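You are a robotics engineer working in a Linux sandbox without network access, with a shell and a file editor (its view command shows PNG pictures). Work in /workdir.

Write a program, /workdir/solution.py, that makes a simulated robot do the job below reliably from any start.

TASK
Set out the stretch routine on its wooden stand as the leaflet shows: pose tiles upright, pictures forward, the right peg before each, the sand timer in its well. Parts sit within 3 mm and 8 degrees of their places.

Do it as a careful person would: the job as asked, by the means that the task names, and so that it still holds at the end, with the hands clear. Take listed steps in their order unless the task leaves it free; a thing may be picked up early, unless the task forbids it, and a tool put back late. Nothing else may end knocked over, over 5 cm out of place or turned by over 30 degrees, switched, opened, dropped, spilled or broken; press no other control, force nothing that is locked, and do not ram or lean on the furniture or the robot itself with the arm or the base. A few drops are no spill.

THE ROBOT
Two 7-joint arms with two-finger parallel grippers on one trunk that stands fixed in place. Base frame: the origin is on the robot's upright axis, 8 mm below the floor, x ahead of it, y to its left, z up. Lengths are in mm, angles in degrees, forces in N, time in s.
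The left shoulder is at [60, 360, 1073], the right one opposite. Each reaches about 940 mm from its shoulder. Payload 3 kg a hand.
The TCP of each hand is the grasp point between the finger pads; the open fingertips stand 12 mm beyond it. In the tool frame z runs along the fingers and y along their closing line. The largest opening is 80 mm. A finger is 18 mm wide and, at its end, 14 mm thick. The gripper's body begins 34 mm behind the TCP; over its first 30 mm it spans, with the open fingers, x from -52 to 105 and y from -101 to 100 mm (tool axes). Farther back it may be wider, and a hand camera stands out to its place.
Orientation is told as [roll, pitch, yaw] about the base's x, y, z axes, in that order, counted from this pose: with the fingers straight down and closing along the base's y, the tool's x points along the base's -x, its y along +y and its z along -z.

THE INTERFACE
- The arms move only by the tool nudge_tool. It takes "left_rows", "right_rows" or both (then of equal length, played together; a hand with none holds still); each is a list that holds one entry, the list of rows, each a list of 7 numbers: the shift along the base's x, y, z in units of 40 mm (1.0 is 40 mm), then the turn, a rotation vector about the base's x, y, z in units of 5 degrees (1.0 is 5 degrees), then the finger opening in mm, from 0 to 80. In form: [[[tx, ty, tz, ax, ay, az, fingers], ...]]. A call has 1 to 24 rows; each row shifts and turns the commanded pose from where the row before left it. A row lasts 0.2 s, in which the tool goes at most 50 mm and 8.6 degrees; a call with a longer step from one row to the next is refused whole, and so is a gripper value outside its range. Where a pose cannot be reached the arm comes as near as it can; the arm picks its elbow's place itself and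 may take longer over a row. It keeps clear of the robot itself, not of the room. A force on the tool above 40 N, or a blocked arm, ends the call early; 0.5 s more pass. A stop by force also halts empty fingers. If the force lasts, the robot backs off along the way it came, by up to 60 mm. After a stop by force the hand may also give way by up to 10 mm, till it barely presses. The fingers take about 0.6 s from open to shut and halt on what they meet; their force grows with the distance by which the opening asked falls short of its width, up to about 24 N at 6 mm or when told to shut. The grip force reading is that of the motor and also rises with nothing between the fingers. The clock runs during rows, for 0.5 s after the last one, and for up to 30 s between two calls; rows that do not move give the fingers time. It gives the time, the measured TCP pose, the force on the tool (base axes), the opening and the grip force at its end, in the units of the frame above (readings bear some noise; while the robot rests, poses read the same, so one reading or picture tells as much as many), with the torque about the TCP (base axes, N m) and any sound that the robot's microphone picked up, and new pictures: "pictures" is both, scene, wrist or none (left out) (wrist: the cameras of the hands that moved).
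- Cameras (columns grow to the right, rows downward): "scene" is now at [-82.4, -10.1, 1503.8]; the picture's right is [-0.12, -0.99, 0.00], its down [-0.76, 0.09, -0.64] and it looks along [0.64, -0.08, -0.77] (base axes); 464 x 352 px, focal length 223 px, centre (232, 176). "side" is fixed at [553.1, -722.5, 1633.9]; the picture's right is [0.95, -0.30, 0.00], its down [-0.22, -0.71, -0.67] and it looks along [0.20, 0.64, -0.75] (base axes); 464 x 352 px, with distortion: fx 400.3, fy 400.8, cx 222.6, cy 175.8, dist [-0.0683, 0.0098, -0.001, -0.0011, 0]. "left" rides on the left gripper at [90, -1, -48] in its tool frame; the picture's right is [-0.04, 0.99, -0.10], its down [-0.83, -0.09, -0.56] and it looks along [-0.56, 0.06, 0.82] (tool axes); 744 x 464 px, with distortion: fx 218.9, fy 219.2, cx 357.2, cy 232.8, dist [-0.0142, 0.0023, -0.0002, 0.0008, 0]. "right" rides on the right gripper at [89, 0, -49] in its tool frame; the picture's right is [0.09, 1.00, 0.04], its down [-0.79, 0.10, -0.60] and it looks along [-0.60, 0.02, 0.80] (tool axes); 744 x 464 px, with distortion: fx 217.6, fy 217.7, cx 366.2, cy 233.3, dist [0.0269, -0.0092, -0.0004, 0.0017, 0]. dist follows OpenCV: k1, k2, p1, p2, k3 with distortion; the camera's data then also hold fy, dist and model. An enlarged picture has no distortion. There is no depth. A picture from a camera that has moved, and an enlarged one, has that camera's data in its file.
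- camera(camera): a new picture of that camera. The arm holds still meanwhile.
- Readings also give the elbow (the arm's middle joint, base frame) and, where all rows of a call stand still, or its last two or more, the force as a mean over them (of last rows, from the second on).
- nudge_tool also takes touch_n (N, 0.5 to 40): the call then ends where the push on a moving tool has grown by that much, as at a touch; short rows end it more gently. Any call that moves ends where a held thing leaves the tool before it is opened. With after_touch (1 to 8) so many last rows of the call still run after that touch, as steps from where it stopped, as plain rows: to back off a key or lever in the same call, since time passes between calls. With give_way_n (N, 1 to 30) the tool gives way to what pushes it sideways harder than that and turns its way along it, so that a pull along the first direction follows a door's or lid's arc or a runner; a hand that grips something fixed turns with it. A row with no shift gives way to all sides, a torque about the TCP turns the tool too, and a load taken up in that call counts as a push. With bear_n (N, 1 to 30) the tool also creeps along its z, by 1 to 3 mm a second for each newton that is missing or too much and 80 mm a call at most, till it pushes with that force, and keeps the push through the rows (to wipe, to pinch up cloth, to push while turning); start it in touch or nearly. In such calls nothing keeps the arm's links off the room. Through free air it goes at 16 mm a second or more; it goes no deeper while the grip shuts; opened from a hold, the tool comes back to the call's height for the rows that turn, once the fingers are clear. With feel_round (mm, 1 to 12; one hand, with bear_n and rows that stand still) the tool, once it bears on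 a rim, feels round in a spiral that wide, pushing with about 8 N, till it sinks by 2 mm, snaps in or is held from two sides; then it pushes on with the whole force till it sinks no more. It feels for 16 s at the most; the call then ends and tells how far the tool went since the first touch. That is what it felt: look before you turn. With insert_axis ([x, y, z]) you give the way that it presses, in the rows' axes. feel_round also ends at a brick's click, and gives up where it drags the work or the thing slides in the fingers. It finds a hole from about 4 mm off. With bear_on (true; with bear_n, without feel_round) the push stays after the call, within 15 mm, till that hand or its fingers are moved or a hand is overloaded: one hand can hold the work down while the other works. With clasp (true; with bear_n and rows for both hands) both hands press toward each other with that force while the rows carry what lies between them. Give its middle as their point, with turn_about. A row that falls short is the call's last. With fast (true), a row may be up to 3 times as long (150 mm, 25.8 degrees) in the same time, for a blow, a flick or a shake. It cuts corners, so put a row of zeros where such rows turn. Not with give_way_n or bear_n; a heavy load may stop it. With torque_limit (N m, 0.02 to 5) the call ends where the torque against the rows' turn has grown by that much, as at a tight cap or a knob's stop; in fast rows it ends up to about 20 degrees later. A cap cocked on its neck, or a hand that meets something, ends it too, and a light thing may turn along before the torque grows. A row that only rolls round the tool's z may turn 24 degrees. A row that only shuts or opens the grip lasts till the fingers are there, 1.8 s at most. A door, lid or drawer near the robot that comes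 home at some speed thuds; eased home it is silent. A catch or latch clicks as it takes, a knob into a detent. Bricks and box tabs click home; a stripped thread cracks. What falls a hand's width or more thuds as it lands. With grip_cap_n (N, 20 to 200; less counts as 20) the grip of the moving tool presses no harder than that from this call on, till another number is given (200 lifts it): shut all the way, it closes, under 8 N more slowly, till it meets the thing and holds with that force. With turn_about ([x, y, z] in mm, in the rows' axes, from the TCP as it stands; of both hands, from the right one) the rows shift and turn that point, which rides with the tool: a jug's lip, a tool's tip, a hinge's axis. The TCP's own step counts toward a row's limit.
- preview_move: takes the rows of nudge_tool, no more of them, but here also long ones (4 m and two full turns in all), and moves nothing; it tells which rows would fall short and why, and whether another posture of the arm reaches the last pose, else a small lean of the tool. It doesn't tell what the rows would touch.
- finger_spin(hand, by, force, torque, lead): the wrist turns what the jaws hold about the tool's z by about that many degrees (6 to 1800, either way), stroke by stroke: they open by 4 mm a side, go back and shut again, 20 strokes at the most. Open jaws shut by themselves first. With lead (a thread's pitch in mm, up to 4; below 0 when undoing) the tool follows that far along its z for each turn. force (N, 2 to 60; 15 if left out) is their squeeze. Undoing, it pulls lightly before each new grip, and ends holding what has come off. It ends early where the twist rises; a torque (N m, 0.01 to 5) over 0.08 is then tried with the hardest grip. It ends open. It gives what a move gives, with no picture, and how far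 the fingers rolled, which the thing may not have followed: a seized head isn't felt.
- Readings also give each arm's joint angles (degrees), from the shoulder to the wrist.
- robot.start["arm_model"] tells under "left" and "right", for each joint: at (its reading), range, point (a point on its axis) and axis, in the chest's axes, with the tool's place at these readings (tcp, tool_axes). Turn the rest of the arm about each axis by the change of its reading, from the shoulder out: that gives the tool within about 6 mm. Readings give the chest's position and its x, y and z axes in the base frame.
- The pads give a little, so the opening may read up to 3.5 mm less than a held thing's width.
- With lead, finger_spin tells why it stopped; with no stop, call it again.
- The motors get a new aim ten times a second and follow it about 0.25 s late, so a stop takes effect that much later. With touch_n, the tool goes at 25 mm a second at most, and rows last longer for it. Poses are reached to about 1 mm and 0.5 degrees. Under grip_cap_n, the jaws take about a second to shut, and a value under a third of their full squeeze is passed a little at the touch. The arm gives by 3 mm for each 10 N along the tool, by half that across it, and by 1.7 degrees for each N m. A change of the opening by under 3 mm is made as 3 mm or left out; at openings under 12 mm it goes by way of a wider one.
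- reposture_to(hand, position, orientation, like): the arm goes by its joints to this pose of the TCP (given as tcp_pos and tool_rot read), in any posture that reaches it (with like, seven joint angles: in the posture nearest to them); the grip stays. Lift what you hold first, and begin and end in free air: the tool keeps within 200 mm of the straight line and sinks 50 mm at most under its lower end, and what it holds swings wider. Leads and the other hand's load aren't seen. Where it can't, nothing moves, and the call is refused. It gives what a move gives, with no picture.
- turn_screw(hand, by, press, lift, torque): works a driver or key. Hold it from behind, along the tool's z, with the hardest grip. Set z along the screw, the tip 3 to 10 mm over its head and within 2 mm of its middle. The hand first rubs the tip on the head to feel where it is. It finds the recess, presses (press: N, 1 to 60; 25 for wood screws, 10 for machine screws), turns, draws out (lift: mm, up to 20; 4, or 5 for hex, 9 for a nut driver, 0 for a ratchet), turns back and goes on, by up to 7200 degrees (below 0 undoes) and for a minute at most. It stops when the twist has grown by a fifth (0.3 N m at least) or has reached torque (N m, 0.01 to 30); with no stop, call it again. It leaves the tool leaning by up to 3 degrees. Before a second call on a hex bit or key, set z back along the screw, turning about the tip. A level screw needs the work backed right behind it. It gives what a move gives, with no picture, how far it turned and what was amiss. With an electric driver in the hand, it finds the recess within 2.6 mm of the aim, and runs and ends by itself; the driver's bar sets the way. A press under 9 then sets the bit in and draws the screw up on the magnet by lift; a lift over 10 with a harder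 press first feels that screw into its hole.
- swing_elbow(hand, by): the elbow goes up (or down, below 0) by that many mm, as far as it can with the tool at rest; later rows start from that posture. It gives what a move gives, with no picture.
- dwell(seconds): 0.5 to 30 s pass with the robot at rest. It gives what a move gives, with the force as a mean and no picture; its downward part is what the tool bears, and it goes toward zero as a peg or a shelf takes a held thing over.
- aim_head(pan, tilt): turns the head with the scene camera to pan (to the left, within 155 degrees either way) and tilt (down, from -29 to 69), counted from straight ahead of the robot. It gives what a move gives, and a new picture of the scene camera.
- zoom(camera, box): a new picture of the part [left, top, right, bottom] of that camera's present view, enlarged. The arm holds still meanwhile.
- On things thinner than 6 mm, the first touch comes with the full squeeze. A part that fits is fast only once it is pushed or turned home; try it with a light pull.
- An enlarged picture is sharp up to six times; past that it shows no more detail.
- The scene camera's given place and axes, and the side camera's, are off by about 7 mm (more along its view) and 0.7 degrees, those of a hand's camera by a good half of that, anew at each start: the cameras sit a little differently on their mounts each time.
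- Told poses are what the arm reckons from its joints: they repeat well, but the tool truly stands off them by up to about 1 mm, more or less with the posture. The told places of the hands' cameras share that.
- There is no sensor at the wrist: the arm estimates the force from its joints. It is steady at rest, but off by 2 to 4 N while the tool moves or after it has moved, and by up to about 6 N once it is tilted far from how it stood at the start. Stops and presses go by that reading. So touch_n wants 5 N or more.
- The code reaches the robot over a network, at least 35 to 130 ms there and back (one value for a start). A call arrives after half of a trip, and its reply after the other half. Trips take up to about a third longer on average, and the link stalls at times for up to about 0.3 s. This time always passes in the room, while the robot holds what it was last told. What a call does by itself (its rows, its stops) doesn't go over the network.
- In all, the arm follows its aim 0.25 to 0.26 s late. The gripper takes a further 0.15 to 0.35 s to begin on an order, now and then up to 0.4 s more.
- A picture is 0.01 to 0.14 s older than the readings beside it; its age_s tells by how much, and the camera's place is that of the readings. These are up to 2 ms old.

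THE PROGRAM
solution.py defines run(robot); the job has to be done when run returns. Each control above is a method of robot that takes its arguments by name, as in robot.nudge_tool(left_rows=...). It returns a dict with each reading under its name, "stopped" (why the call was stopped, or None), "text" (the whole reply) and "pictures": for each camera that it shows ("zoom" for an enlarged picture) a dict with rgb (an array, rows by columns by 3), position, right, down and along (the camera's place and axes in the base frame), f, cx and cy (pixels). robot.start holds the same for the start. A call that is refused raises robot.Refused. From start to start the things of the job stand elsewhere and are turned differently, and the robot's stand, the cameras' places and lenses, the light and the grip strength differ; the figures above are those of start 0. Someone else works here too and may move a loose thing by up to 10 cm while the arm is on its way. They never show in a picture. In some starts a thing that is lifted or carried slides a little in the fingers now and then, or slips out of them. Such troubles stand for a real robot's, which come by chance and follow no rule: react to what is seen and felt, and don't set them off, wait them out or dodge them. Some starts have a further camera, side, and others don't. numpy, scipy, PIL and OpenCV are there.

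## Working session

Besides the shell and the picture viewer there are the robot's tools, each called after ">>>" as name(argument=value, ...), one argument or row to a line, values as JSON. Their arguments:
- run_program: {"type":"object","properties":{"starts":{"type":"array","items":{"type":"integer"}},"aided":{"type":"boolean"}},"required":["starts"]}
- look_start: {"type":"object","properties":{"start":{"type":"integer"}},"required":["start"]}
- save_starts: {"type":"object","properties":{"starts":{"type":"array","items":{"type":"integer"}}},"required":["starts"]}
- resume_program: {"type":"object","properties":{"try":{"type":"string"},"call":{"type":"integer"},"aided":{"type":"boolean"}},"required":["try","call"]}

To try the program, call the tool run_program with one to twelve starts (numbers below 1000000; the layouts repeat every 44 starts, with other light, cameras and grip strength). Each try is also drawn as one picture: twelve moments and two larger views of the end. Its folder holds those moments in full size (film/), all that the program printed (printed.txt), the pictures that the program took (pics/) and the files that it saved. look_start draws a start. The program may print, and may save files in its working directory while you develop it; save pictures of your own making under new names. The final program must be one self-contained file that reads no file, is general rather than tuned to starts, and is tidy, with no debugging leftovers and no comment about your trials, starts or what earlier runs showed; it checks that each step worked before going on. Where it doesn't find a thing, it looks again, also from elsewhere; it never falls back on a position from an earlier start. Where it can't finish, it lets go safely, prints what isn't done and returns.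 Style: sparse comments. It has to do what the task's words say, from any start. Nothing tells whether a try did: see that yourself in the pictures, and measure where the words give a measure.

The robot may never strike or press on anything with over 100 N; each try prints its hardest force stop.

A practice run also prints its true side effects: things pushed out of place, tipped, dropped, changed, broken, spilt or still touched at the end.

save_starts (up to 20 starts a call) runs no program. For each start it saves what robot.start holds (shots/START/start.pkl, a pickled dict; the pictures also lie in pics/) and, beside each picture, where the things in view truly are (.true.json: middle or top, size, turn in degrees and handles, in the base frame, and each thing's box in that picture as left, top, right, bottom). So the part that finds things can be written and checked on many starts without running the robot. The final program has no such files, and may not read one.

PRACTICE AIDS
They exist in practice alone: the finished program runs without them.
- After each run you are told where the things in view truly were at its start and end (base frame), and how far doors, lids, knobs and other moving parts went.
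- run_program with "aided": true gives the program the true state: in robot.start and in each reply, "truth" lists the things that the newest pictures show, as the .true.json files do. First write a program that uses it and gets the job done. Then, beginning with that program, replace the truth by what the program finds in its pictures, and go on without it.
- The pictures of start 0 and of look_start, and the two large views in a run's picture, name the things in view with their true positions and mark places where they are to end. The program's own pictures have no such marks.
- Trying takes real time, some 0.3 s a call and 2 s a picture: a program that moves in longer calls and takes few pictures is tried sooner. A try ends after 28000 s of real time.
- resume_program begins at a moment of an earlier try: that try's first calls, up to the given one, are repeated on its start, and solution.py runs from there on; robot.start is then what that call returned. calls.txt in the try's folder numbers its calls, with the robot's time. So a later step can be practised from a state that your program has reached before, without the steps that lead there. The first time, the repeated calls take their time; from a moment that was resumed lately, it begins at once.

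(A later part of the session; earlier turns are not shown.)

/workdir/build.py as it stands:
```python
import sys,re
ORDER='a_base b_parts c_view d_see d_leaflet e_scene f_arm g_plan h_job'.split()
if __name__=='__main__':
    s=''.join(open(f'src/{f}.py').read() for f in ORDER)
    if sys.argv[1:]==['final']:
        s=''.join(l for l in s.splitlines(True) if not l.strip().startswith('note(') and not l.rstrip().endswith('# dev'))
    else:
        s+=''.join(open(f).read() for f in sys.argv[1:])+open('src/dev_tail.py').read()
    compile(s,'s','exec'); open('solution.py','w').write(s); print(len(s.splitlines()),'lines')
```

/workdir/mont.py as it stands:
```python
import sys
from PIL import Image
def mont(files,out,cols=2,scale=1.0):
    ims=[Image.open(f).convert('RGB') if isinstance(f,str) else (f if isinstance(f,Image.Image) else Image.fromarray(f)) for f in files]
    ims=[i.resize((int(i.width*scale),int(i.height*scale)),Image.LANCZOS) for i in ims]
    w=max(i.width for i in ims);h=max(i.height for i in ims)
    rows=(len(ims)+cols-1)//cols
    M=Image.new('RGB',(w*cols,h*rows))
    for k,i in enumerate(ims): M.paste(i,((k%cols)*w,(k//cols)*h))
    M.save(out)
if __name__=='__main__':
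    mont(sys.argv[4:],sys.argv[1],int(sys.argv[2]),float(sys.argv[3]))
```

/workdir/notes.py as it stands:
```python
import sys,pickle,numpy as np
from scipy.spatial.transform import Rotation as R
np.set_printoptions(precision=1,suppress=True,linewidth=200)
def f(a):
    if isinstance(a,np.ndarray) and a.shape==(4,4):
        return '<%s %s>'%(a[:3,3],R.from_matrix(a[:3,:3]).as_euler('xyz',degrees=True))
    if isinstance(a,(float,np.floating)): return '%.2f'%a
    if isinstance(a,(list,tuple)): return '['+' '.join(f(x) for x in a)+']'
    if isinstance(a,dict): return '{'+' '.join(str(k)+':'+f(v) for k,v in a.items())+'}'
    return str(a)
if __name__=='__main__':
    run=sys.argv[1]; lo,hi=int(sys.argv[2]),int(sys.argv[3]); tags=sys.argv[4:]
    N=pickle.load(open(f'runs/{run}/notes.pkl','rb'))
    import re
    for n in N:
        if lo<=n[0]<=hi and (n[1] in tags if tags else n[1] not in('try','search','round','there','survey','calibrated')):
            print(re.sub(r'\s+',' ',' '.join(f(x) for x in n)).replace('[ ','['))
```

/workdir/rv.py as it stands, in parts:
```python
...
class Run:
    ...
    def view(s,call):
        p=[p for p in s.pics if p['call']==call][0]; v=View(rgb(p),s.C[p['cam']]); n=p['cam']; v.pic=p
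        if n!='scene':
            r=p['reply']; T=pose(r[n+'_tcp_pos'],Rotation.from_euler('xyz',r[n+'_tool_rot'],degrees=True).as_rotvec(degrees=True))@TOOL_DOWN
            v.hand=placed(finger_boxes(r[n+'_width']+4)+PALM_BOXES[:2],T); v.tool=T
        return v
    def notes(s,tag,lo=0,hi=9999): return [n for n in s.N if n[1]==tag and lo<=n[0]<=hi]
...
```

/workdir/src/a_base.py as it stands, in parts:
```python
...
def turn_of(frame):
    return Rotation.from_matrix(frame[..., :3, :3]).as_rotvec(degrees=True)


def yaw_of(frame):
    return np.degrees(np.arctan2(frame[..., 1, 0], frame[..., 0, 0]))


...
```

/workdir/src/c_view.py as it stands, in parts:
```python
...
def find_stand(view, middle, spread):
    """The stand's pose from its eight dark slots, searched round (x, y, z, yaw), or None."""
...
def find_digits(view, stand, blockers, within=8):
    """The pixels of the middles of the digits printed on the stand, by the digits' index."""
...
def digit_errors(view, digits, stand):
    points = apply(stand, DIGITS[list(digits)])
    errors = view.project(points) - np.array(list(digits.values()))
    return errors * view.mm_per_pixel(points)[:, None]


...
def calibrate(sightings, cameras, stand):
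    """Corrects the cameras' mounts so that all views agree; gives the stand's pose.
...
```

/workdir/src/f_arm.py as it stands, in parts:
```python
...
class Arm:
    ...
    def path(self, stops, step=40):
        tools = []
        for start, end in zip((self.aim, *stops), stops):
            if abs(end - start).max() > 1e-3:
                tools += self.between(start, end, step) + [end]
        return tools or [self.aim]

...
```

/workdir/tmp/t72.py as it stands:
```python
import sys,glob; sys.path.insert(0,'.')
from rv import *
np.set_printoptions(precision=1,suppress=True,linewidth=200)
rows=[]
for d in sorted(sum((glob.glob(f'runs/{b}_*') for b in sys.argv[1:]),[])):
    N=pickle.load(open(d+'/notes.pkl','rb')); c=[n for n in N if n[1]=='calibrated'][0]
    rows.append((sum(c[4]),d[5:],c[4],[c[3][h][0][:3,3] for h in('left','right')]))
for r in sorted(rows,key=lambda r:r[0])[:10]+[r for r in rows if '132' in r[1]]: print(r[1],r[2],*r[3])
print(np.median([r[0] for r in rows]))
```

```bash
cd /workdir && ls runs/023_start160 && ls runs/023_start160/pics | head -40 && cat tmp/t74.py && cat rv.py && python tmp/t72.py 023 | cut -c1-260
```

```text
calls.txt
film
film.png
log.pkl
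notes.pkl
pics
printed.txt
solution.py
000_left.json
000_left.png
000_right.json
000_right.png
000_scene.json
000_scene.png
000_side.json
000_side.png
006_scene.json
006_scene.png
007_zoom.json
007_zoom.png
008_scene.json
008_scene.png
009_zoom.json
009_zoom.png
010_zoom.json
010_zoom.png
012_left.json
012_left.png
016_left.json
016_left.png
019_left.json
019_left.png
022_left.json
022_left.png
029_right.json
029_right.png
031_right.json
031_right.png
035_right.json
035_right.png
037_right.json
037_right.png
041_scene.json
041_scene.png
042_zoom.json
042_zoom.png
046_left.json
046_left.png
import sys,glob; sys.path.insert(0,'.')
import rv
from rv import *
np.set_printoptions(precision=2,suppress=True,linewidth=200)
ls=least_squares
def spy(*a,**k):
    r=ls(*a,**k); print('  cost %.1f nfev %d status %d'%(r.cost,r.nfev,r.status)); return r
rv.least_squares=spy
for run in sys.argv[1:]:
    R=Run(run); c=R.notes('calibrated')[0]; print(run,R.stand[:3,3])
    V=[R.view(p['call']) for p in R.pics if 0<p['call']<=c[0] and (p['cam']!='scene' or p['zoom'])][-10:]
    S=[(v,find_digits(v,R.stand,[])) for v in V]
    st=calibrate(S,[R.C[k].mount for k in('scene','left','right')],R.stand); print(' ',st[:3,3])
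    for k in R.C: print(' ',k,R.C[k].mount[:3,3],turn_of(R.C[k].mount))
    for v,d in S:
        e=digit_errors(v,d,st); print('  ',v.camera.name,len(d),e.mean(0),'max dev %.2f'%abs(e-e.mean(0)).max())
from data import *
import build
def note(*a): pass
src(globals(),*build.ORDER)
class Run:
    def __init__(s,run):
        s.log,s.pics=load(run); s.N=pickle.load(open(f'runs/{run}/notes.pkl','rb'))
        c=[n for n in s.N if n[1]=='calibrated'][0]; s.stand=c[2]; s.C={}
        for k,(m,g) in c[3].items():
            s.C[k]=Camera(None,k); s.C[k].mount=m; s.C[k].grey=g
    def view(s,call):
        p=[p for p in s.pics if p['call']==call][0]; v=View(rgb(p),s.C[p['cam']]); n=p['cam']; v.pic=p
        if n!='scene':
            r=p['reply']; T=pose(r[n+'_tcp_pos'],Rotation.from_euler('xyz',r[n+'_tool_rot'],degrees=True).as_rotvec(degrees=True))@TOOL_DOWN
            v.hand=placed(finger_boxes(r[n+'_width']+4)+PALM_BOXES[:2],T); v.tool=T
        return v
    def notes(s,tag,lo=0,hi=9999): return [n for n in s.N if n[1]==tag and lo<=n[0]<=hi]
def part_of(name):
    c,k=name.split(' ',1); return Part({'tile':TILE,'peg':PEG,'sand timer':TIMER}[k],c)
def plot(x,Y,lo,hi,w=700,h=300,title=''):
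    im=np.full((h,w,3),255,np.uint8); rng=np.random.default_rng(0)
    X=lambda a:(np.asarray(a)-x[0])/(x[-1]-x[0])*(w-1); Yy=lambda a:(hi-np.asarray(a))/(hi-lo)*(h-1)
    for g in np.arange(np.ceil(lo*10),hi*10)/10: cv2.line(im,(0,int(Yy(g))),(w,int(Yy(g))),(220,220,220)); cv2.putText(im,'%.1f'%g,(0,int(Yy(g))),0,.35,(0,0,0))
    for y in Y: cv2.polylines(im,[np.int32(np.c_[X(x),Yy(np.nan_to_num(y))]*8)],False,tuple(int(c) for c in rng.integers(0,200,3)),1,cv2.LINE_AA,3)
    cv2.putText(im,title,(40,15),0,.5,(0,0,0)); return im
def survey_of(R,c):
    S=R.notes('survey',c,c)[-1][2]; sc=Scene(R.stand)
    for f,(n,P) in zip(sc.fixtures,S[17:]): f.pose=P
    for n,P in S[:17]: p=part_of(n); p.pose=P; sc.parts.append(p)
    V=[R.view(p['call']) for p in R.pics if c-25<p['call']<=c and (p['cam']!='scene' or p['zoom'])][-8:]
    return sc,V
023_start158 [6, 2, 4, 4, 8, 2, 4, 0, 7, 2] [-5.4  1.5 -5.1] [-0.1 -0.4  0.2]
023_start161 [6, 3, 1, 5, 6, 7, 5, 1, 7, 7] [-1.4  0.2 -4.1] [ 1.1  0.1 -3. ]
023_start157 [6, 3, 1, 3, 4, 7, 7, 4, 7, 7] [-3.9 -0.2  3.3] [ 0.8  0.4 -4.2]
023_start156 [6, 2, 4, 7, 4, 5, 6, 6, 7, 6] [ 0.8 -2.3  5.7] [-2.9 -0.9  1. ]
023_start178 [6, 2, 8, 6, 8, 7, 8, 1, 4, 7] [ 0.5  0.7 -0. ] [ 2.2  0.6 -3.1]
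023_start179 [6, 2, 7, 6, 6, 6, 7, 2, 8, 7] [ 3.9 -4.4  7.4] [-0.8  2.7  3.1]
023_start159 [6, 4, 5, 4, 8, 4, 8, 4, 8, 7] [-0.3 -1.1  1.5] [ 4.8  1.5 -4.3]
023_start160 [6, 4, 8, 6, 4, 6, 8, 5, 8, 6] [-9.6  3.  -3.9] [ -3.8   3.2 -13.3]
023_start162 [6, 4, 7, 6, 7, 6, 7, 4, 8, 6] [ 1.1  2.  -4.6] [-2.3 -0.7 -4.9]
023_start163 [6, 3, 8, 4, 8, 6, 8, 7, 6, 5] [ 0.8 -1.4  2.2] [ 2.   5.  -0.6]
57.5
```

```bash
cd /workdir && sed -i "s/\[R.C\[k\].mount for k in('scene','left','right')\]/[R.C[k] for k in('scene','left','right')]/" tmp/t74.py && export OMP_NUM_THREADS=1 && python tmp/t74.py 023_start160 023_start159; python notes.py 023_start160 0 130 stand tint there | cut -c1-200; head -50 runs/023_start160/calls.txt | cut -c1-160; head -5 runs/023_start160/printed.txt; ls shots | head -50
```

```text
023_start160 [697.    82.94 826.1 ]
  cost 36.8 nfev 26 status 2
  [705.72  79.97 817.76]
  scene [ 4.86 -4.27 13.67] [0.61 0.56 0.68]
  left [-2.63 -0.05  9.71] [ 0.43 -0.06  0.03]
  right [-3.13 -0.83 -6.07] [ 0.14 -0.33 -0.  ]
   scene 6 [ 0.13 -0.23] max dev 0.30
   scene 4 [ 0.11 -0.02] max dev 0.16
   left 1 [ 0.91 -0.27] max dev 0.00
   left 6 [ 0.11 -0.51] max dev 0.22
56 stand 11 8 <[701. 83. 825.1] [0. 0. -1.2]>
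56 tint -3.14
76 stand 10 8 <[700.9 83. 825.3] [0. 0. -1.2]>
82 there pink tile 93.70 0.20 0.53 0.71
106 stand 1 1 <[701.1 82.8 826. ] [0. 0. -1.2]>
106 stand 0 0 <[700.2 48. 825.3] [0. 0. -1.2]>
106 stand 0 0 <[701.7 118. 825.3] [0. 0. -1.2]>
106 stand 0 0 <[670.9 83.6 825.3] [0. 0. -1.2]>
106 stand 0 0 <[670.2 48.6 825.3] [0. 0. -1.2]>
106 stand 0 0 <[671.7 118.6 825.3] [0. 0. -1.2]>
106 stand 16 8 <[708.2 85. 831.9] [0. 0. -1.1]>
128 stand 13 8 <[701.1 82.4 825.5] [0. 0. -1.2]>
1 3.4 s nudge_tool
2 4.8 s reposture_to
3 8.2 s nudge_tool
4 9.6 s reposture_to
5 10.8 s aim_head
6 10.9 s zoom
7 11.3 s camera
8 11.4 s zoom
9 11.6 s zoom
10 15.6 s nudge_tool
11 15.7 s camera
12 19.4 s nudge_tool
13 20.8 s nudge_tool
14 20.9 s camera
15 24.9 s nudge_tool
16 25.0 s camera
17 27.3 s nudge_tool
18 28.8 s nudge_tool
19 28.9 s camera
20 33.6 s nudge_tool
21 35.0 s nudge_tool
22 36.2 s reposture_to
23 41.0 s nudge_tool
24 41.1 s camera
25 44.8 s nudge_tool
26 44.9 s camera
27 48.9 s nudge_tool
28 50.3 s nudge_tool
29 50.4 s camera
30 52.7 s nudge_tool
31 52.9 s camera
32 58.7 s nudge_tool
33 60.1 s nudge_tool
34 60.2 s camera
35 60.4 s zoom
36 65.7 s nudge_tool
37 67.1 s nudge_tool
38 67.2 s camera
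39 69.3 s nudge_tool
40 69.4 s camera
41 71.5 s nudge_tool
42 71.6 s camera
43 75.9 s nudge_tool
44 77.1 s reposture_to
45 81.4 s nudge_tool
46 82.8 s nudge_tool
47 82.9 s camera
48 85.0 s nudge_tool
49 85.1 s camera
50 87.2 s nudge_tool
the pink tile does not seem to be where it was
the pink tile does not seem to be where it was
the white sand timer does not seem to be where it was
the red peg does not seem to be where it was
the orange tile does not seem to be where it was
0
1
10
11
12
13
14
15
16
17
18
19
2
3
4
5
6
7
8
9Traceback (most recent call last):
  File "/workdir/tmp/t74.py", line 16, in <module>
    e=digit_errors(v,d,st); print('  ',v.camera.name,len(d),e.mean(0),'max dev %.2f'%abs(e-e.mean(0)).max())
  File "c_view", line 157, in digit_errors
ValueError: operands could not be broadcast together with shapes (0,2) (0,) 
```

```bash
cd /workdir && python mont.py tmp/a.png 3 0.7 runs/023_start160/pics/{007_zoom,009_zoom,010_zoom,012_left,016_left,019_left,022_left,029_right,031_right,035_right,037_right,000_side}.png
```

```text
(no output)
```

View /workdir/tmp/a.png

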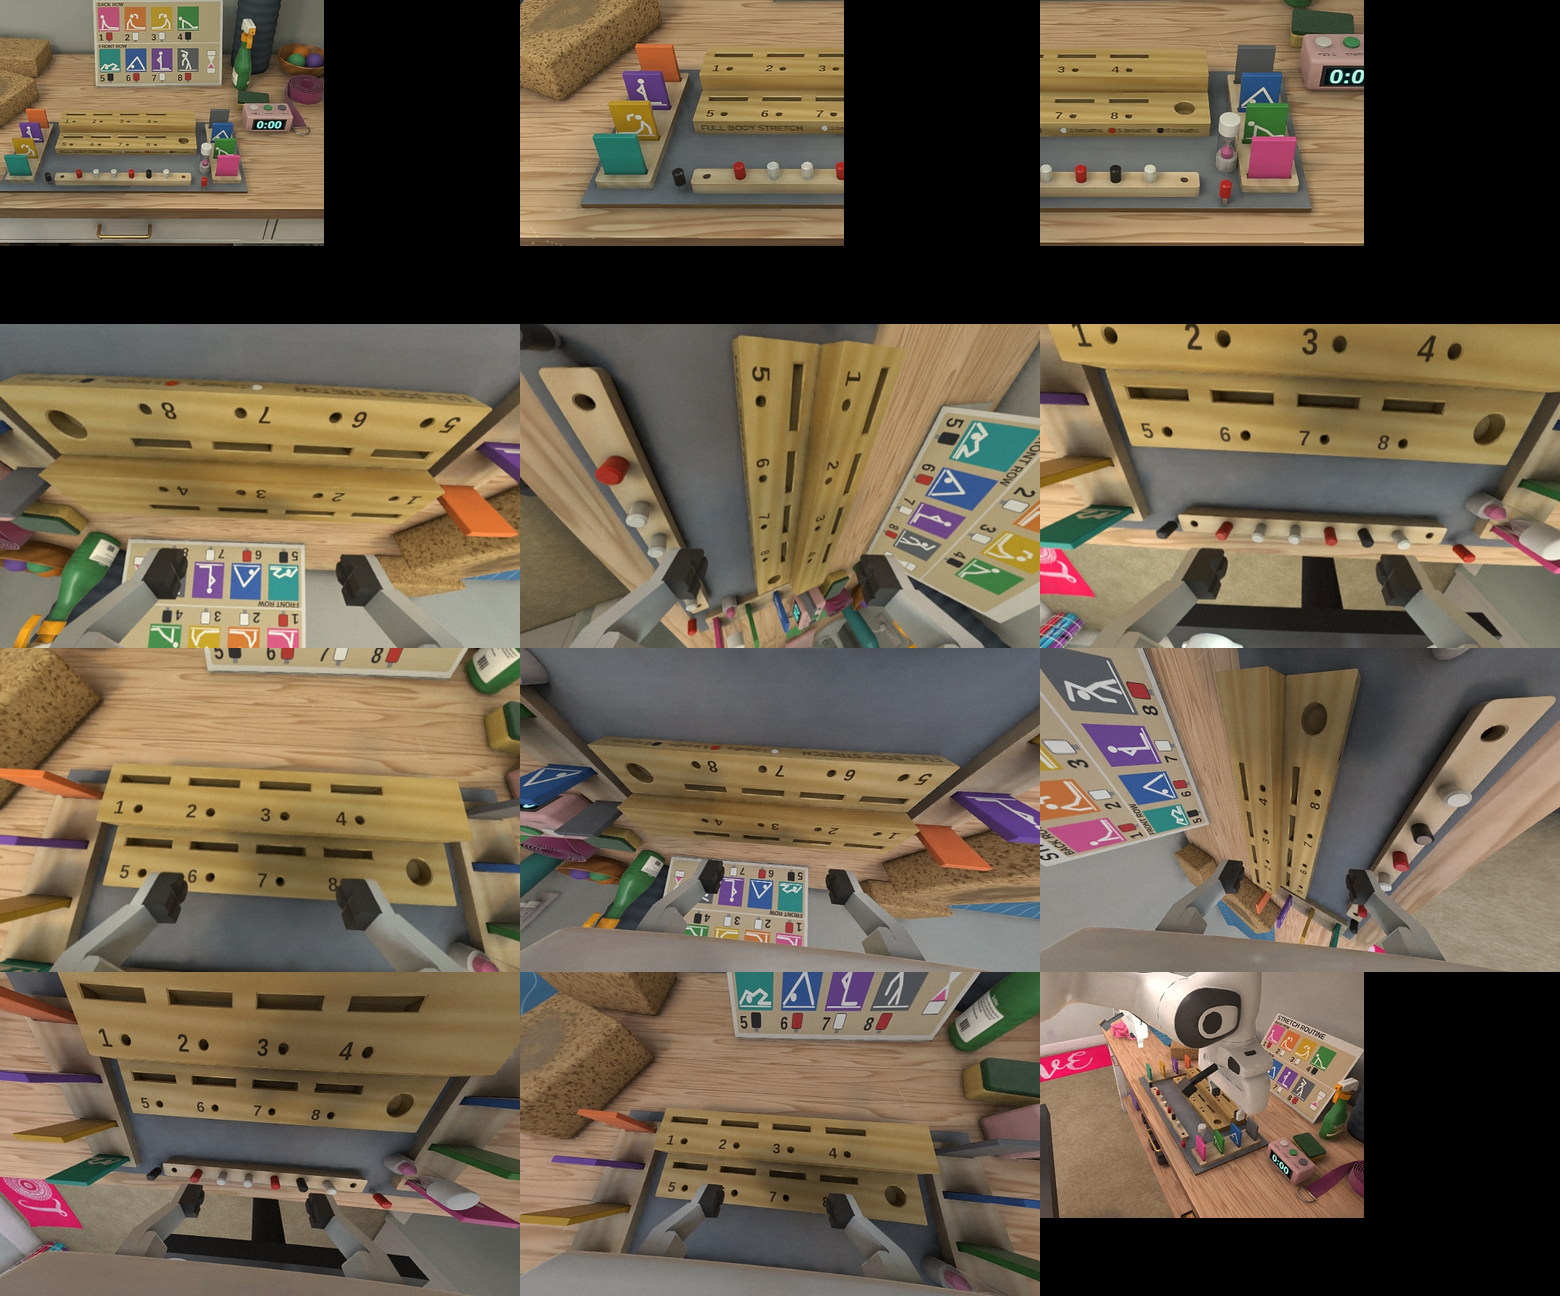

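```bash
cd /workdir && cat > tmp/t77.py <<'EOF'
import sys,glob; sys.path.insert(0,'.')
import rv
from rv import *
np.set_printoptions(precision=2,suppress=True,linewidth=200)
ls=least_squares
def spy(*a,**k):
    r=ls(*a,**k); print('  cost %.1f nfev %d status %d'%(r.cost,r.nfev,r.status)); return r
rv.least_squares=spy
for run in sys.argv[1:]:
    R=Run(run); c=R.notes('calibrated')[0]; print(run,R.stand[:3,3])
    for k in R.C: R.C[k].mount=np.eye(4)
    V=[R.view(p['call']) for p in R.pics if 0<p['call']<=c[0] and (p['cam']!='scene' or p['zoom'])]
    stand=find_stand(V[-11],(750,0,810,0),(180,220,25,12)); print('head',stand[:3,3],yaw_of(stand))
    V=V[-10:]
    S=[(v,find_digits(v,stand,[])) for v in V[:2]]
    for v in V[2:]:
        seen=find_stand(v,(*stand[:3,3],yaw_of(stand)),(45,36,25,3)); print(v.camera.name,v.focal,None if seen is None else (seen[:3,3],round(yaw_of(seen),1)))
        if seen is not None: S.append((v,find_digits(v,seen,[])))
    st=calibrate(S,[R.C[k] for k in('scene','left','right')],stand); print(' ',st[:3,3])
    for k in R.C: print(' ',k,R.C[k].mount[:3,3],turn_of(R.C[k].mount))
    for v,d in S:
        if d: e=digit_errors(v,d,st); print('  ',v.camera.name,[int(i) for i in d],e.mean(0),'max dev %.2f'%abs(e-e.mean(0)).max())
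EOF
OMP_NUM_THREADS=1 python tmp/t77.py 023_start160; cat runs/023_start160/pics/012_left.json; ls runs | grep -E "start(28|72|116|160)$"
```

```text
023_start160 [697.    82.94 826.1 ]
head [686.46  95.85 810.52] -0.022721797487458905
left [242.1 243. ] (array([695.32,  81.21, 826.6 ]), np.float64(-1.0))
left [242.1 243. ] (array([702.04,  87.58, 828.06]), np.float64(-1.1))
left [242.1 243. ] (array([645.67,  82.17, 793.9 ]), np.float64(-2.2))
left [242.1 243. ] (array([701.57,  79.02, 823.89]), np.float64(-1.4))
right [198.3 197.6] (array([708.06,  85.66, 815.11]), np.float64(-1.5))
right [198.3 197.6] (array([701.82,  84.42, 811.64]), np.float64(-1.4))
right [198.3 197.6] (array([703.14,  76.76, 809.62]), np.float64(-1.2))
right [198.3 197.6] (array([706.61,  77.66, 807.69]), np.float64(-1.8))
  cost 1727.1 nfev 62 status 2
  [697.    82.94 826.1 ]
  scene [ 4.28 -4.62  2.3 ] [0.64 0.43 0.61]
  left [-9.62  3.   -3.89] [ 1.3   0.18 -0.02]
  right [ -3.76   3.19 -13.29] [-0.08 -0.37 -0.11]
   scene [0, 1, 2, 4, 5, 6] [ 0.1  -0.18] max dev 0.32
   scene [2, 3, 6, 7] [0.11 0.03] max dev 0.16
   left [0, 1, 2, 3, 4, 5, 6, 7] [9.59 0.26] max dev 2.34
   left [0, 1, 2, 4, 5, 6] [1.24 3.77] max dev 1.08
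   left [0, 1, 2, 3] [ -3.4  -47.54] max dev 28.87
   left [0, 1, 2, 3, 4, 6] [2.73 5.51] max dev 2.20
   right [0, 1, 2, 3, 4, 5, 6, 7] [ 4.38 -4.58] max dev 4.39
   right [2, 3, 5, 6, 7] [4.47 4.04] max dev 0.25
   right [0, 1, 2, 3, 4, 5, 6, 7] [-1.91  8.28] max dev 2.79
   right [0, 1, 2, 3, 4, 6] [-3.27  1.62] max dev 1.85
{"position": [640.7, 96.8, 974.4], "right": [-0.0157, 0.9996, -0.0248], "down": [0.6452, 0.0291, 0.7634], "along": [0.7638, -0.004, -0.6455], "f": 242.1, "cx": 373.4, "cy": 230.2, "fy": 243.0, "dist": [-0.011, -0.0008, 0.0004, 0.0004, 0], "model": "radial", "age_s": 0.044}018_start28
019_start72
023_start160
```

```bash
cd /workdir && cat src/e_scene.py src/dev_tail.py && for r in runs/02[0-3]_*; do echo $r $(tail -1 $r/printed.txt | cut -c1-80); done
```

```text
# ---------------------------------------------------------------- what is where

@dataclass(frozen=True)
class Seat:
    """A place for a part on a fixture: in a socket of some depth, or resting on its top."""
    kind: Kind
    fixture: Part
    rim: tuple
    depth: float = 0
    yaw: float = 0
    rest: int = 0

    @property
    def pose(self):
        return (self.fixture.pose @ level(*self.rim, self.yaw) @ pose(-self.depth * UP)
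                @ self.kind.rests[self.rest])

    def misfit(self, frame):
        """How many mm and degrees a part at this pose is off the seat."""
        off = inverse(self.pose) @ frame
        middle = self.kind.corners.mean(0)
        turn = norm(turn_of(off)) if self.kind is TILE else angle(off[:3, 2], UP)
        return np.array([norm(apply(off, middle) - middle), turn])


class Scene:
    def __init__(self, stand):
        self.mat, self.stand = Part(MAT, 'grey', stand), Part(STAND, 'wood', stand)
        self.racks = [Part(RACK, 'wood', stand @ pose((0, y, 0))) for y in (252, -252)]
        self.strip = Part(STRIP, 'wood', stand @ pose((-105, 0, 0)))
        self.fixtures = [self.mat, self.stand, *self.racks, self.strip]
        self.parts = []
        self.sockets = {
            TILE: [Seat(TILE, self.stand, tuple(rim), 16) for rim in SLOTS]
            + [Seat(TILE, rack, (x, 0, 12), 9) for rack in self.racks for x in (-93, -31, 31, 93)],
            PEG: [Seat(PEG, self.stand, tuple(rim), 14) for rim in HOLES]
            + [Seat(PEG, self.strip, (0, y, 18), 14) for y in range(-147, 148, 42)],
            TIMER: [Seat(TIMER, self.stand, tuple(WELL), 16)]}

    def others(self, without=None):
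        return [solid for part in self.parts if part is not without for solid in part.boxes]

    def furniture(self, without=None):
        return [solid for part in self.fixtures if part is not without for solid in part.boxes]

    def solids(self, without=None):
        return self.others(without) + self.furniture(without)

    def keep_outs(self, stray=None):
        """The zones round the other things, except where a stray part has to be fetched."""
        fetched = stray.boxes if stray and not self.socket_of(stray) else []
        return [zone for zone in placed(OTHER_THINGS, self.mat.pose)
                if not touching(fetched, [zone], within=5)]

    def is_free(self, seat, part):
        return not touching(placed(part.kind.boxes, seat.pose), self.others(part), within=5)

    def socket_of(self, part, within=8):
        return next((seat for seat in self.sockets[part.kind]
                     if part.pose is not None and seat.misfit(part.pose)[0] < within), None)

    def stopovers(self, part, choice=2):
        """The seats where a part can be put down to grip it anew: none, the sockets, or all."""
        kind, seats = part.kind, []
        if choice > 0:
            seats += [replace(seat, yaw=yaw) for seat in self.sockets[kind]
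                      for yaw in ((0, 180) if kind is TILE else (0,))]
        if choice > 1:
            tops = [(self.mat, (-51, y, 0)) for y in (-120, -40, 40, 120)]
            tops += [(rack, (x, 0, 12)) for rack in self.racks for x in (-62, 0)]
            tops += [(self.stand, (86, -150, 52))]
            seats += [Seat(kind, fixture, rim, 0, yaw, rest)
                      for fixture, rim in tops for rest in kind.steady
                      for yaw in range(0, 360, 45 if rest in (1, 2) else 90)]
        return [seat for seat in seats if self.is_free(seat, part)]

    def spots(self):
        """Points all over the tops of the fixtures and of the table round them."""
        spots = apply(self.mat.pose, grid(np.arange(-230, 260, 3), np.arange(-420, 420, 3), [-60]))
        for fixture in self.fixtures:
            for middle, half in fixture.boxes:
                over = (abs(apply(inverse(middle), spots)) < half)[:, :2].all(1)
                spots[over, 2] = spots[over, 2].clip(middle[2, 3] + half[2])
        return spots

    def move(self, fixture, new):
        """Notes a fixture's new pose; the parts in its sockets go along."""
        for part in self.parts:
            if (seat := self.socket_of(part)) and seat.fixture is fixture:
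                part.pose = new @ inverse(fixture.pose) @ part.pose
        fixture.pose = new

    def learn_tint(self, views):
        """Measures by how much the hues of all the tiles differ from the usual ones."""
        tiles, tints = [part for part in self.parts if part.kind is TILE], np.arange(-24, 25, 4)
        poses = np.array([seat.pose for seat in self.sockets[TILE]])
        fits = [sum(rating(replace(tile, tint=tint), poses, views, self.furniture()).max()
                    for tile in tiles) for tint in tints]
        for tile in tiles:
            tile.tint = np.average(tints, weights=np.exp(10 * np.array(fits)))
        note('tint', tiles[0].tint)

    def consider(self, part, guesses, views, least):
        """Takes the part to be at the best of the guesses, if the views bear that out.

        It stays level unless the views clearly show that it leans or stands proud.
        """
        blockers = self.solids(part)
        poses = np.array([refine(part, guess, views, blockers, trust)
                          for trust in (ON_A_TOP, ANYHOW) for guess in guesses])
        scores = certainty(part, poses, views, blockers)
        scores[len(guesses):] -= 0.06
        scores[gaps(poses, part.kind.boxes, self.others(part), within=-4)[0]] = 0
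        note('try', str(part), scores)
        if scores.max() > least:
            part.pose, part.certainty = poses[scores.argmax()], scores.max()

    def find_in_sockets(self, views, least):
        guesses, near = [], pose(grid((0, -2, 2), (0, -2, 2), [0]))
        for part in self.missing():
            seats = self.sockets[part.kind]
            poses = np.concatenate([seat.pose @ near for seat in seats])
            ratings = rating(part, poses, views, self.solids()).reshape(len(seats), -1)
            guesses += [(scores.max(), part, seat, seat.pose @ near[scores.argmax()])
                        for seat, scores in zip(seats, ratings)]
        for score, part, seat, guess in 2 * sorted(guesses, key=lambda guess: -guess[0]):
            if score > 0.35 and part.pose is None and self.is_free(seat, part):
                self.consider(part, [guess], views, least)

    def find(self, views, least):
        """Finds all parts anew: where they were or in a socket, else anywhere."""
        if self.missing() == self.parts:
            self.learn_tint(views)
        for part in self.parts:
            seated, before = self.socket_of(part), part.pose
            part.pose, part.certainty = None, 0
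            if before is not None:
                self.consider(part, [before], views, 0.4 if seated else least)
        self.find_in_sockets(views, least - 0.03)
        for tumbled, within in ((False, np.inf), (True, np.inf), (True, 35)):
            for part in self.parts:
                if part.certainty < 0.6 and not self.socket_of(part, within=2.5):
                    spots = self.spots()
                    if part.pose is not None:
                        heart = apply(part.pose, part.kind.heart)
                        spots = spots[norm((spots - heart)[:, :2]) < within]
                    guesses = [search(part, spots, rest, tumbled, views, self.solids(part))
                               for rest in part.kind.rests[:4]]
                    self.consider(part, guesses, views, max(least, part.certainty + 0.05 * tumbled))
        for part in self.parts:
            if part.pose is not None and part.kind is not PEG:
                part.pose = right_way_round(part, views, self.solids(part))

    def missing(self):
        return [part for part in self.parts if part.pose is None]


NOTES = []
def note(*a):
    import copy
    NOTES.append((len(LOG) - 1,) + copy.deepcopy(a))
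_run = run
def run(robot):
    import pickle, time, traceback
    log = []
    def slim(r):
        d = {k: v for k, v in r.items() if k not in ('pictures',)}
        d['pictures'] = {c: {k: v for k, v in p.items() if k != 'rgb'} for c, p in (r.get('pictures') or {}).items()}
        return d
    class Rec:
        Refused = robot.Refused
        start = robot.start
        def __getattr__(self, name):
            def call(**kw):
                t = time.time()
                if len(log) > 1500: raise RuntimeError('too many calls')
                try:
                    r = getattr(robot, name)(**kw)
                except robot.Refused as e:
                    log.append((name, kw, {'refused': str(e)}, 0)); print('REFUSED', name, e); raise
                log.append((name, kw, slim(r), time.time() - t))
                return r
            return call
    log.append(('start', {}, slim(robot.start), 0))
    globals()['LOG'] = log
    t0 = time.time()
    try:
        _run(Rec())
    except Exception:
        print('CRASH', traceback.format_exc())
    finally:
        pickle.dump(log, open('log.pkl', 'wb'))
        if 'NOTES' in globals(): pickle.dump(NOTES, open('notes.pkl', 'wb'))
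        print('real', round(time.time() - t0), 'in calls', round(sum(l[3] for l in log)), 'cpu', round(time.process_time()))
runs/020_start132 real 572 in calls 311 cpu 103
runs/020_start133 real 1560 in calls 1074 cpu 286
runs/020_start134 real 976 in calls 821 cpu 67
runs/020_start135 real 983 in calls 842 cpu 65
runs/020_start136 real 1022 in calls 886 cpu 59
runs/020_start137 real 1255 in calls 972 cpu 106
runs/020_start138 real 1480 in calls 1143 cpu 156
runs/020_start139 real 1169 in calls 934 cpu 83
runs/020_start140 real 1146 in calls 954 cpu 71
runs/020_start141 real 1111 in calls 831 cpu 97
runs/020_start67 real 1270 in calls 938 cpu 159
runs/020_start68 real 1301 in calls 1029 cpu 129
runs/021_start132 real 1910 in calls 1380 cpu 265
runs/021_start133 real 1307 in calls 983 cpu 104
runs/021_start142 real 1061 in calls 909 cpu 61
runs/021_start143 real 1569 in calls 1038 cpu 242
runs/021_start144 real 1352 in calls 1176 cpu 75
runs/021_start145 real 1473 in calls 1121 cpu 117
runs/021_start146 real 1365 in calls 900 cpu 177
runs/021_start147 real 1420 in calls 1006 cpu 171
runs/021_start148 real 1229 in calls 880 cpu 108
runs/021_start149 real 1063 in calls 770 cpu 92
runs/021_start62 real 1910 in calls 1532 cpu 177
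runs/021_start64 real 1149 in calls 814 cpu 120
runs/022_start150 real 2534 in calls 1907 cpu 574
runs/022_start151 real 1825 in calls 1480 cpu 281
runs/022_start152 real 1943 in calls 1562 cpu 323
runs/022_start153 real 2008 in calls 1597 cpu 354
runs/023_start154 real 1004 in calls 713 cpu 87
runs/023_start155 real 1260 in calls 835 cpu 132
runs/023_start156 real 1158 in calls 938 cpu 84
runs/023_start157 real 1346 in calls 998 cpu 108
runs/023_start158 real 1377 in calls 952 cpu 134
runs/023_start159 real 1349 in calls 894 cpu 177
runs/023_start160 real 21868 in calls 3004 cpu 18420
runs/023_start161 real 1776 in calls 1297 cpu 178
runs/023_start162 real 1201 in calls 750 cpu 135
runs/023_start163 real 1486 in calls 1012 cpu 197
runs/023_start178 real 1053 in calls 799 cpu 89
runs/023_start179 real 1143 in calls 870 cpu 93
```

```bash
cd /workdir && cat src/d_see.py src/a_base.py
```

```text
# ---------------------------------------------------------------- seeing the parts

ON_A_TOP, ANYHOW = (3, 3, 0.01, 0.01, 0.01, 5), (3, 3, 2, 8, 8, 8)


def likeness(samples, colour, tint=0):
    """How well each sample fits a named colour with its hue turned by tint, from 0 to 1."""
    low, high = np.array(COLOURS[colour], np.float32).T
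    hsv = cv2.cvtColor(np.pad(samples.reshape(1, -1, 3), ((0, 0), (1, 0), (0, 0))),
                       cv2.COLOR_RGB2HSV)[0, 1:]
    hsv[:, 0] = (hsv[:, 0] - tint - low[0] + 180) % 360 + low[0] - 180 if low[0] > -180 else 0
    off = (hsv - hsv.clip(low, high)) / np.float32((6, 0.08, 0.17))
    return np.exp(-norm(off) ** 2 / 2).reshape(samples.shape[:-1])


class Outline:
    """The points that a view shows of a part's outline and of its top's rim, for many poses."""

    def __init__(self, part, poses, view, blockers, crease=0.55):
        kind, poses = part.kind, poses.astype(np.float32)
        points, first, second, middles = kind.edges
        eyes = np.einsum('nji,nj->ni', poses[:, :3, :3],
                         view.pose[:3, 3].astype(np.float32) - poses[:, :3, 3])
        # A face ranks 0 if it is turned away, and else the higher the more it looks up.
        # A tile's face mirrors its surroundings at a grazing angle, so that counts as turned away.
        grazing = norm(eyes - kind.heart)[:, None] * (0.17 if kind is TILE else 0)
        ranks = np.array([(eyes @ normals.T > np.sum(normals * points, -1) + grazing)
                          * (2 + poses[:, 2, :3] @ normals.T) for normals in (first, second)])
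        index, edge = np.nonzero(abs(ranks[0] - ranks[1]) > crease)
        sight = eyes[index] - points[edge]
        # The upper solid hides those points of the lower one whose line of sight meets its base.
        rise = (kind.heart[2] - kind.half[2] - points[edge, 2]) / np.maximum(sight[:, 2], 1e-3)
        covered = norm(points[edge, :2] + sight[:, :2] * rise[:, None]) < kind.half[0] + 0.3
        at = np.einsum('nij,nj->ni', poses[index, :3, :3], points[edge]) + poses[index, :3, 3]
        seen = view.sees(at, blockers) & ~(covered & kind.lower[edge])
        self.index, self.points, edge = index[seen], at[seen], edge[seen]
        ranks, turns = ranks[:, self.index, edge], poses[self.index, :3, :3]
        shown, other = np.where((ranks[0] > ranks[1])[:, None], (first[edge], second[edge]),
                                (second[edge], first[edge]))
        outward = unit(np.cross(np.cross(shown, other), sight[seen]))
        self.outward = np.einsum('nij,nj->ni', turns, outward)
        self.pixels = view.project(self.points)
        self.per_mm = view.project(self.points + self.outward) - self.pixels
        inward = np.einsum('nij,nj->ni', turns, (middles - points)[edge])
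        self.inner = view.project(self.points + 0.5 * inward)
        self.part, self.steel = part, kind.lower[edge] & (kind is PEG)
        upward = (ranks.max(0) - 2).clip(0)
        self.weight = (0.4 + 0.8 * upward) * np.where(kind.lower[edge], 0.5, 1)
        self.light = 1 - (1 - upward[:, None]) * SIDE_SHADE

    def likeness(self, samples):
        samples = samples / self.light.reshape((-1,) + (1,) * (samples.ndim - 2) + (3,))
        fit = likeness(samples, self.part.colour, self.part.tint)
        fit[self.steel] = likeness(samples[self.steel], 'steel')
        return fit


def evidence(part, poses, views, blockers, slack=1.5):
    """For each pose, how much of the outline shows as an edge of the part's colour, of how much."""
    hits, counts = np.zeros((2, len(poses)))
    for view in views:
        outline = Outline(part, poses, view, blockers)
        step = outline.per_mm * np.maximum(slack, 1.5 / norm(outline.per_mm))[:, None]
        inside, outside = view.colours(outline.pixels - step), view.colours(outline.pixels + step)
        ratio = np.log((inside + 0.1) / (outside + 0.1))
        contrast = norm(ratio - 0.7 * ratio.mean(1, keepdims=True)) ** 2
        fit = outline.likeness(inside) * (0.5 + 0.5 * outline.likeness(view.colours(outline.inner)))
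        fit *= contrast / (contrast + 0.005)
        hits += np.bincount(outline.index, outline.weight * fit, len(poses))
        counts += np.bincount(outline.index, outline.weight, len(poses))
    return hits, counts


def rating(part, poses, views, blockers, slack=1.5):
    hits, counts = evidence(part, poses, views, blockers, slack)
    return hits / (counts + 10)


def edge_evidence(part, poses, view, blockers):
    """Like evidence, but for edges of any colour, as the hand's shadow changes the colours."""
    outline = Outline(part, poses, view, blockers, crease=0.2)
    blur = max(0.3 / view.mm_per_pixel(apply(poses[0], part.kind.heart)), 0.8)
    smooth = np.log(cv2.GaussianBlur(view.rgb, (0, 0), blur) + 10)
    step = blur * unit(outline.per_mm)

    def change(at, by):
        pixels = outline.pixels + at
        return norm(sample(smooth, pixels + by) - sample(smooth, pixels - by)) ** 2
    beside = np.minimum(change(3 * step, step), change(-3 * step, step))
    fit = change(0, step)
    fit /= fit + 6 * change(0, step[:, ::-1] * (1, -1)) + 2 * beside + 0.003
    return [np.bincount(outline.index, weights, len(poses)) for weights in (fit, None)]


def refine(part, start, views, blockers, trust, axes=np.eye(4), reach=3):
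    """Fits the outline to the pictures' edges. Trust is how far the part may have shifted along
    and turned about each of the axes."""
    pivot = pose(apply(start, part.kind.heart), turn_of(axes))
    change, current = np.zeros(6), start
    for span in np.geomspace(reach, 0.7, 6):
        normal, pull = np.diag(1 / np.square(trust)), -change / np.square(trust)
        for view in views:
            outline = Outline(part, current[None], view, blockers)
            pixel = 1 / norm(outline.per_mm)[:, None]
            shares = np.linspace(-1, 1, 31)
            offsets = shares * np.maximum(1.5 * span, 2.5 * pixel)
            width = np.maximum(0.8 * pixel, span / 8)
            deep, inside, outside, far = (
                view.colours(outline.pixels[:, None]
                             + outline.per_mm[:, None] * (offsets + by * width)[..., None])
                for by in (-2.5, -1, 1, 2.5))
            edge = norm(inside - outside) / (0.2 + norm(inside).mean(1, keepdims=True))
            sides = (0.1 + outline.likeness(deep)) * (1 - 0.6 * outline.likeness(far))
            best = np.argmax(edge * sides * (1 - 0.8 * shares ** 2), 1)[:, None]
            peak = (edge + 1e-4) ** 2 * np.exp(
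                -((offsets - np.take_along_axis(offsets, best, 1)) / (2.5 * width)) ** 2)
            off = np.sum(peak * offsets, 1) / np.sum(peak, 1)
            strength = np.take_along_axis(edge * sides, best, 1)[:, 0] ** 2
            noise = 0.3 + 0.5 * pixel[:, 0] + span / 4
            weight = strength / (strength + 0.03 ** 2) / (noise ** 2 + 3 * off ** 2)
            outward = outline.outward @ pivot[:3, :3]
            lever = apply(inverse(pivot), outline.points)
            slopes = np.c_[outward, np.radians(np.cross(lever, outward))]
            normal += slopes.T * weight @ slopes
            pull += slopes.T @ (weight * off)
        change += np.linalg.solve(normal, pull)
        current = pivot @ pose(change[:3], change[3:]) @ inverse(pivot) @ start
    return current


def certainty(part, poses, views, blockers):
    """How surely the part is at each of the poses, by both its colour and its edges."""
    hits, counts = np.sum([edge_evidence(part, poses, view, blockers) for view in views], axis=0)
    return np.sqrt(rating(part, poses, views, blockers) * hits / (counts + 10))


def closeness(part, poses, view, blockers):
    """How well a picture from close by fits each of the poses; its edges count most."""
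    hits, counts = edge_evidence(part, poses, view, blockers)
    return hits / (counts + 5) + 0.3 * rating(part, poses, [view], blockers, slack=1)


def leaders(points, scores, crowd, count):
    """The indices of the best points, with no more than a crowd of them close together."""
    chosen = []
    for index in np.argsort(-scores):
        if np.sum(norm(points[chosen] - points[index]) < 15) < crowd:
            chosen.append(index)
        if len(chosen) == count:
            break
    return np.array(chosen)


def search(part, spots, rest, tumbled, views, blockers):
    """The likeliest pose of a part that rests in a given way on one of the spots."""
    heart = apply(rest, part.kind.heart)
    hearts = spots + UP * (heart[2] + tumbled * RANDOM.uniform(0, 25, (len(spots), 1)))
    fits, counts = np.zeros((2, len(spots)))
    for view in views:
        seen = view.sees(hearts, blockers)
        reach = part.kind.half[1] * 0.7 / view.mm_per_pixel(hearts[seen])[:, None, None]
        pixels = view.project(hearts[seen])[:, None] + reach * grid((-0.5, 0.5), (-0.5, 0.5))
        fits[seen] += likeness(view.colours(pixels), part.colour, part.tint).mean(1)
        counts += seen
    chance = (fits / (counts + 0.5)) ** 6 + 1e-12
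    hearts = hearts[RANDOM.choice(len(hearts), 5000, p=chance / chance.sum())]
    turns = pose(turn=tumbled * RANDOM.normal(0, 25, (len(hearts), 3)))
    turns = level(0, 0, 0, RANDOM.uniform(0, 360, len(hearts))) @ turns
    for spread in (3, 2, 1.2, 0.7, 0.4, 0):
        poses = pose(hearts) @ turns @ shifted(rest, -heart)
        scores = (rating(part, poses, views, blockers, slack=spread) if spread > 1.5
                  else certainty(part, poses, views, blockers))
        best = leaders(hearts, scores, 8, 40)
        parents = best.repeat(20)
        noise = spread * RANDOM.normal(size=(2, len(parents), 3))
        hearts = hearts[parents] + noise[0] * (1, 1, tumbled)
        turns = pose(turn=noise[1] * (tumbled, tumbled, 1) * 4) @ turns[parents]
    return poses[best[0]]
"""Sets out the stretch routine: pose tiles, breath pegs and sand timer on their stand.

Poses are 4 x 4 matrices in the base frame (mm, degrees). The frames of the stand and the mat
have x away from the robot, y to its left and z = 0 on the mat. A part's frame has its origin
in the middle of its foot and z along it; a tile's picture faces its -x.
"""
import itertools
from collections import Counter
from contextlib import suppress
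from dataclasses import dataclass, replace

import cv2
import numpy as np
from scipy.optimize import least_squares, linear_sum_assignment
from scipy.spatial import ConvexHull
from scipy.spatial.transform import Rotation
from scipy.stats import gmean

UP = np.array([0.0, 0.0, 1.0])
RANDOM = np.random.default_rng(0)


class Trouble(Exception):
    """A step did not work out."""


# ---------------------------------------------------------------- geometry

def pose(position=(0, 0, 0), turn=(0, 0, 0)):
    """One pose or many, from positions and rotation vectors."""
    position, turn = np.broadcast_arrays(np.asarray(position, float), np.asarray(turn, float))
    out = np.zeros(position.shape[:-1] + (4, 4))
    matrices = Rotation.from_rotvec(np.radians(turn).reshape(-1, 3)).as_matrix()
    out[..., :3, :3] = matrices.reshape(position.shape[:-1] + (3, 3))
    out[..., :3, 3] = position
    out[..., 3, 3] = 1
    return out


def level(x, y, z, yaw=0):
    x, y, z, yaw = np.broadcast_arrays(x, y, z, yaw)
    return pose(np.stack([x, y, z], -1), yaw[..., None] * UP)


def inverse(frame):
    return np.linalg.inv(frame)


def apply(frame, points):
    points = np.asarray(points, frame.dtype)
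    shift = frame[:, None, :3, 3] if frame.ndim == 3 else frame[:3, 3]
    return points @ np.swapaxes(frame[..., :3, :3], -1, -2) + shift


def shifted(frame, by):
    out = frame.copy()
    out[..., :3, 3] += by
    return out


def turn_of(frame):
    return Rotation.from_matrix(frame[..., :3, :3]).as_rotvec(degrees=True)


def yaw_of(frame):
    return np.degrees(np.arctan2(frame[..., 1, 0], frame[..., 0, 0]))


def norm(vectors):
    return np.sqrt(np.einsum('...i,...i', vectors, vectors))


def unit(vectors):
    return vectors / np.maximum(norm(vectors), 1e-9)[..., None]


def angle(a, b):
    return np.degrees(np.arccos(np.clip(np.sum(unit(a) * unit(b), -1), -1, 1)))


def grid(*axes):
    return np.stack(np.meshgrid(*axes, indexing='ij'), -1).reshape(-1, len(axes)).astype(float)


def box(x, y, z, frame=np.eye(4)):
    """A box from its spans in a frame, as its middle's pose and its half sizes."""
    spans = np.array([x, y, z], float)
    return frame @ pose(spans.mean(1)), np.ptp(spans, axis=1) / 2


def placed(boxes, frame):
    return [(frame @ middle, half) for middle, half in boxes]


# ---------------------------------------------------------------- the kit's dimensions

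COLUMNS = (145, 71, -3, -77)
SLOTS = np.array([(x, y, z) for x, z in ((102, 52), (38, 24)) for y in COLUMNS], float)
HOLES = SLOTS - (32, 0, 0)
WELL = np.array([22.0, -152.0, 24.0])
DIGITS = HOLES + [(-0.1, 18.9, 0), (0.2, 18.7, 0), (0.2, 18.3, 0), (0.05, 18.15, 0),
                  (0.5, 18.9, 0), (0.0, 19.25, 0), (1.8, 18.6, 0), (0.25, 18.5, 0)]
```

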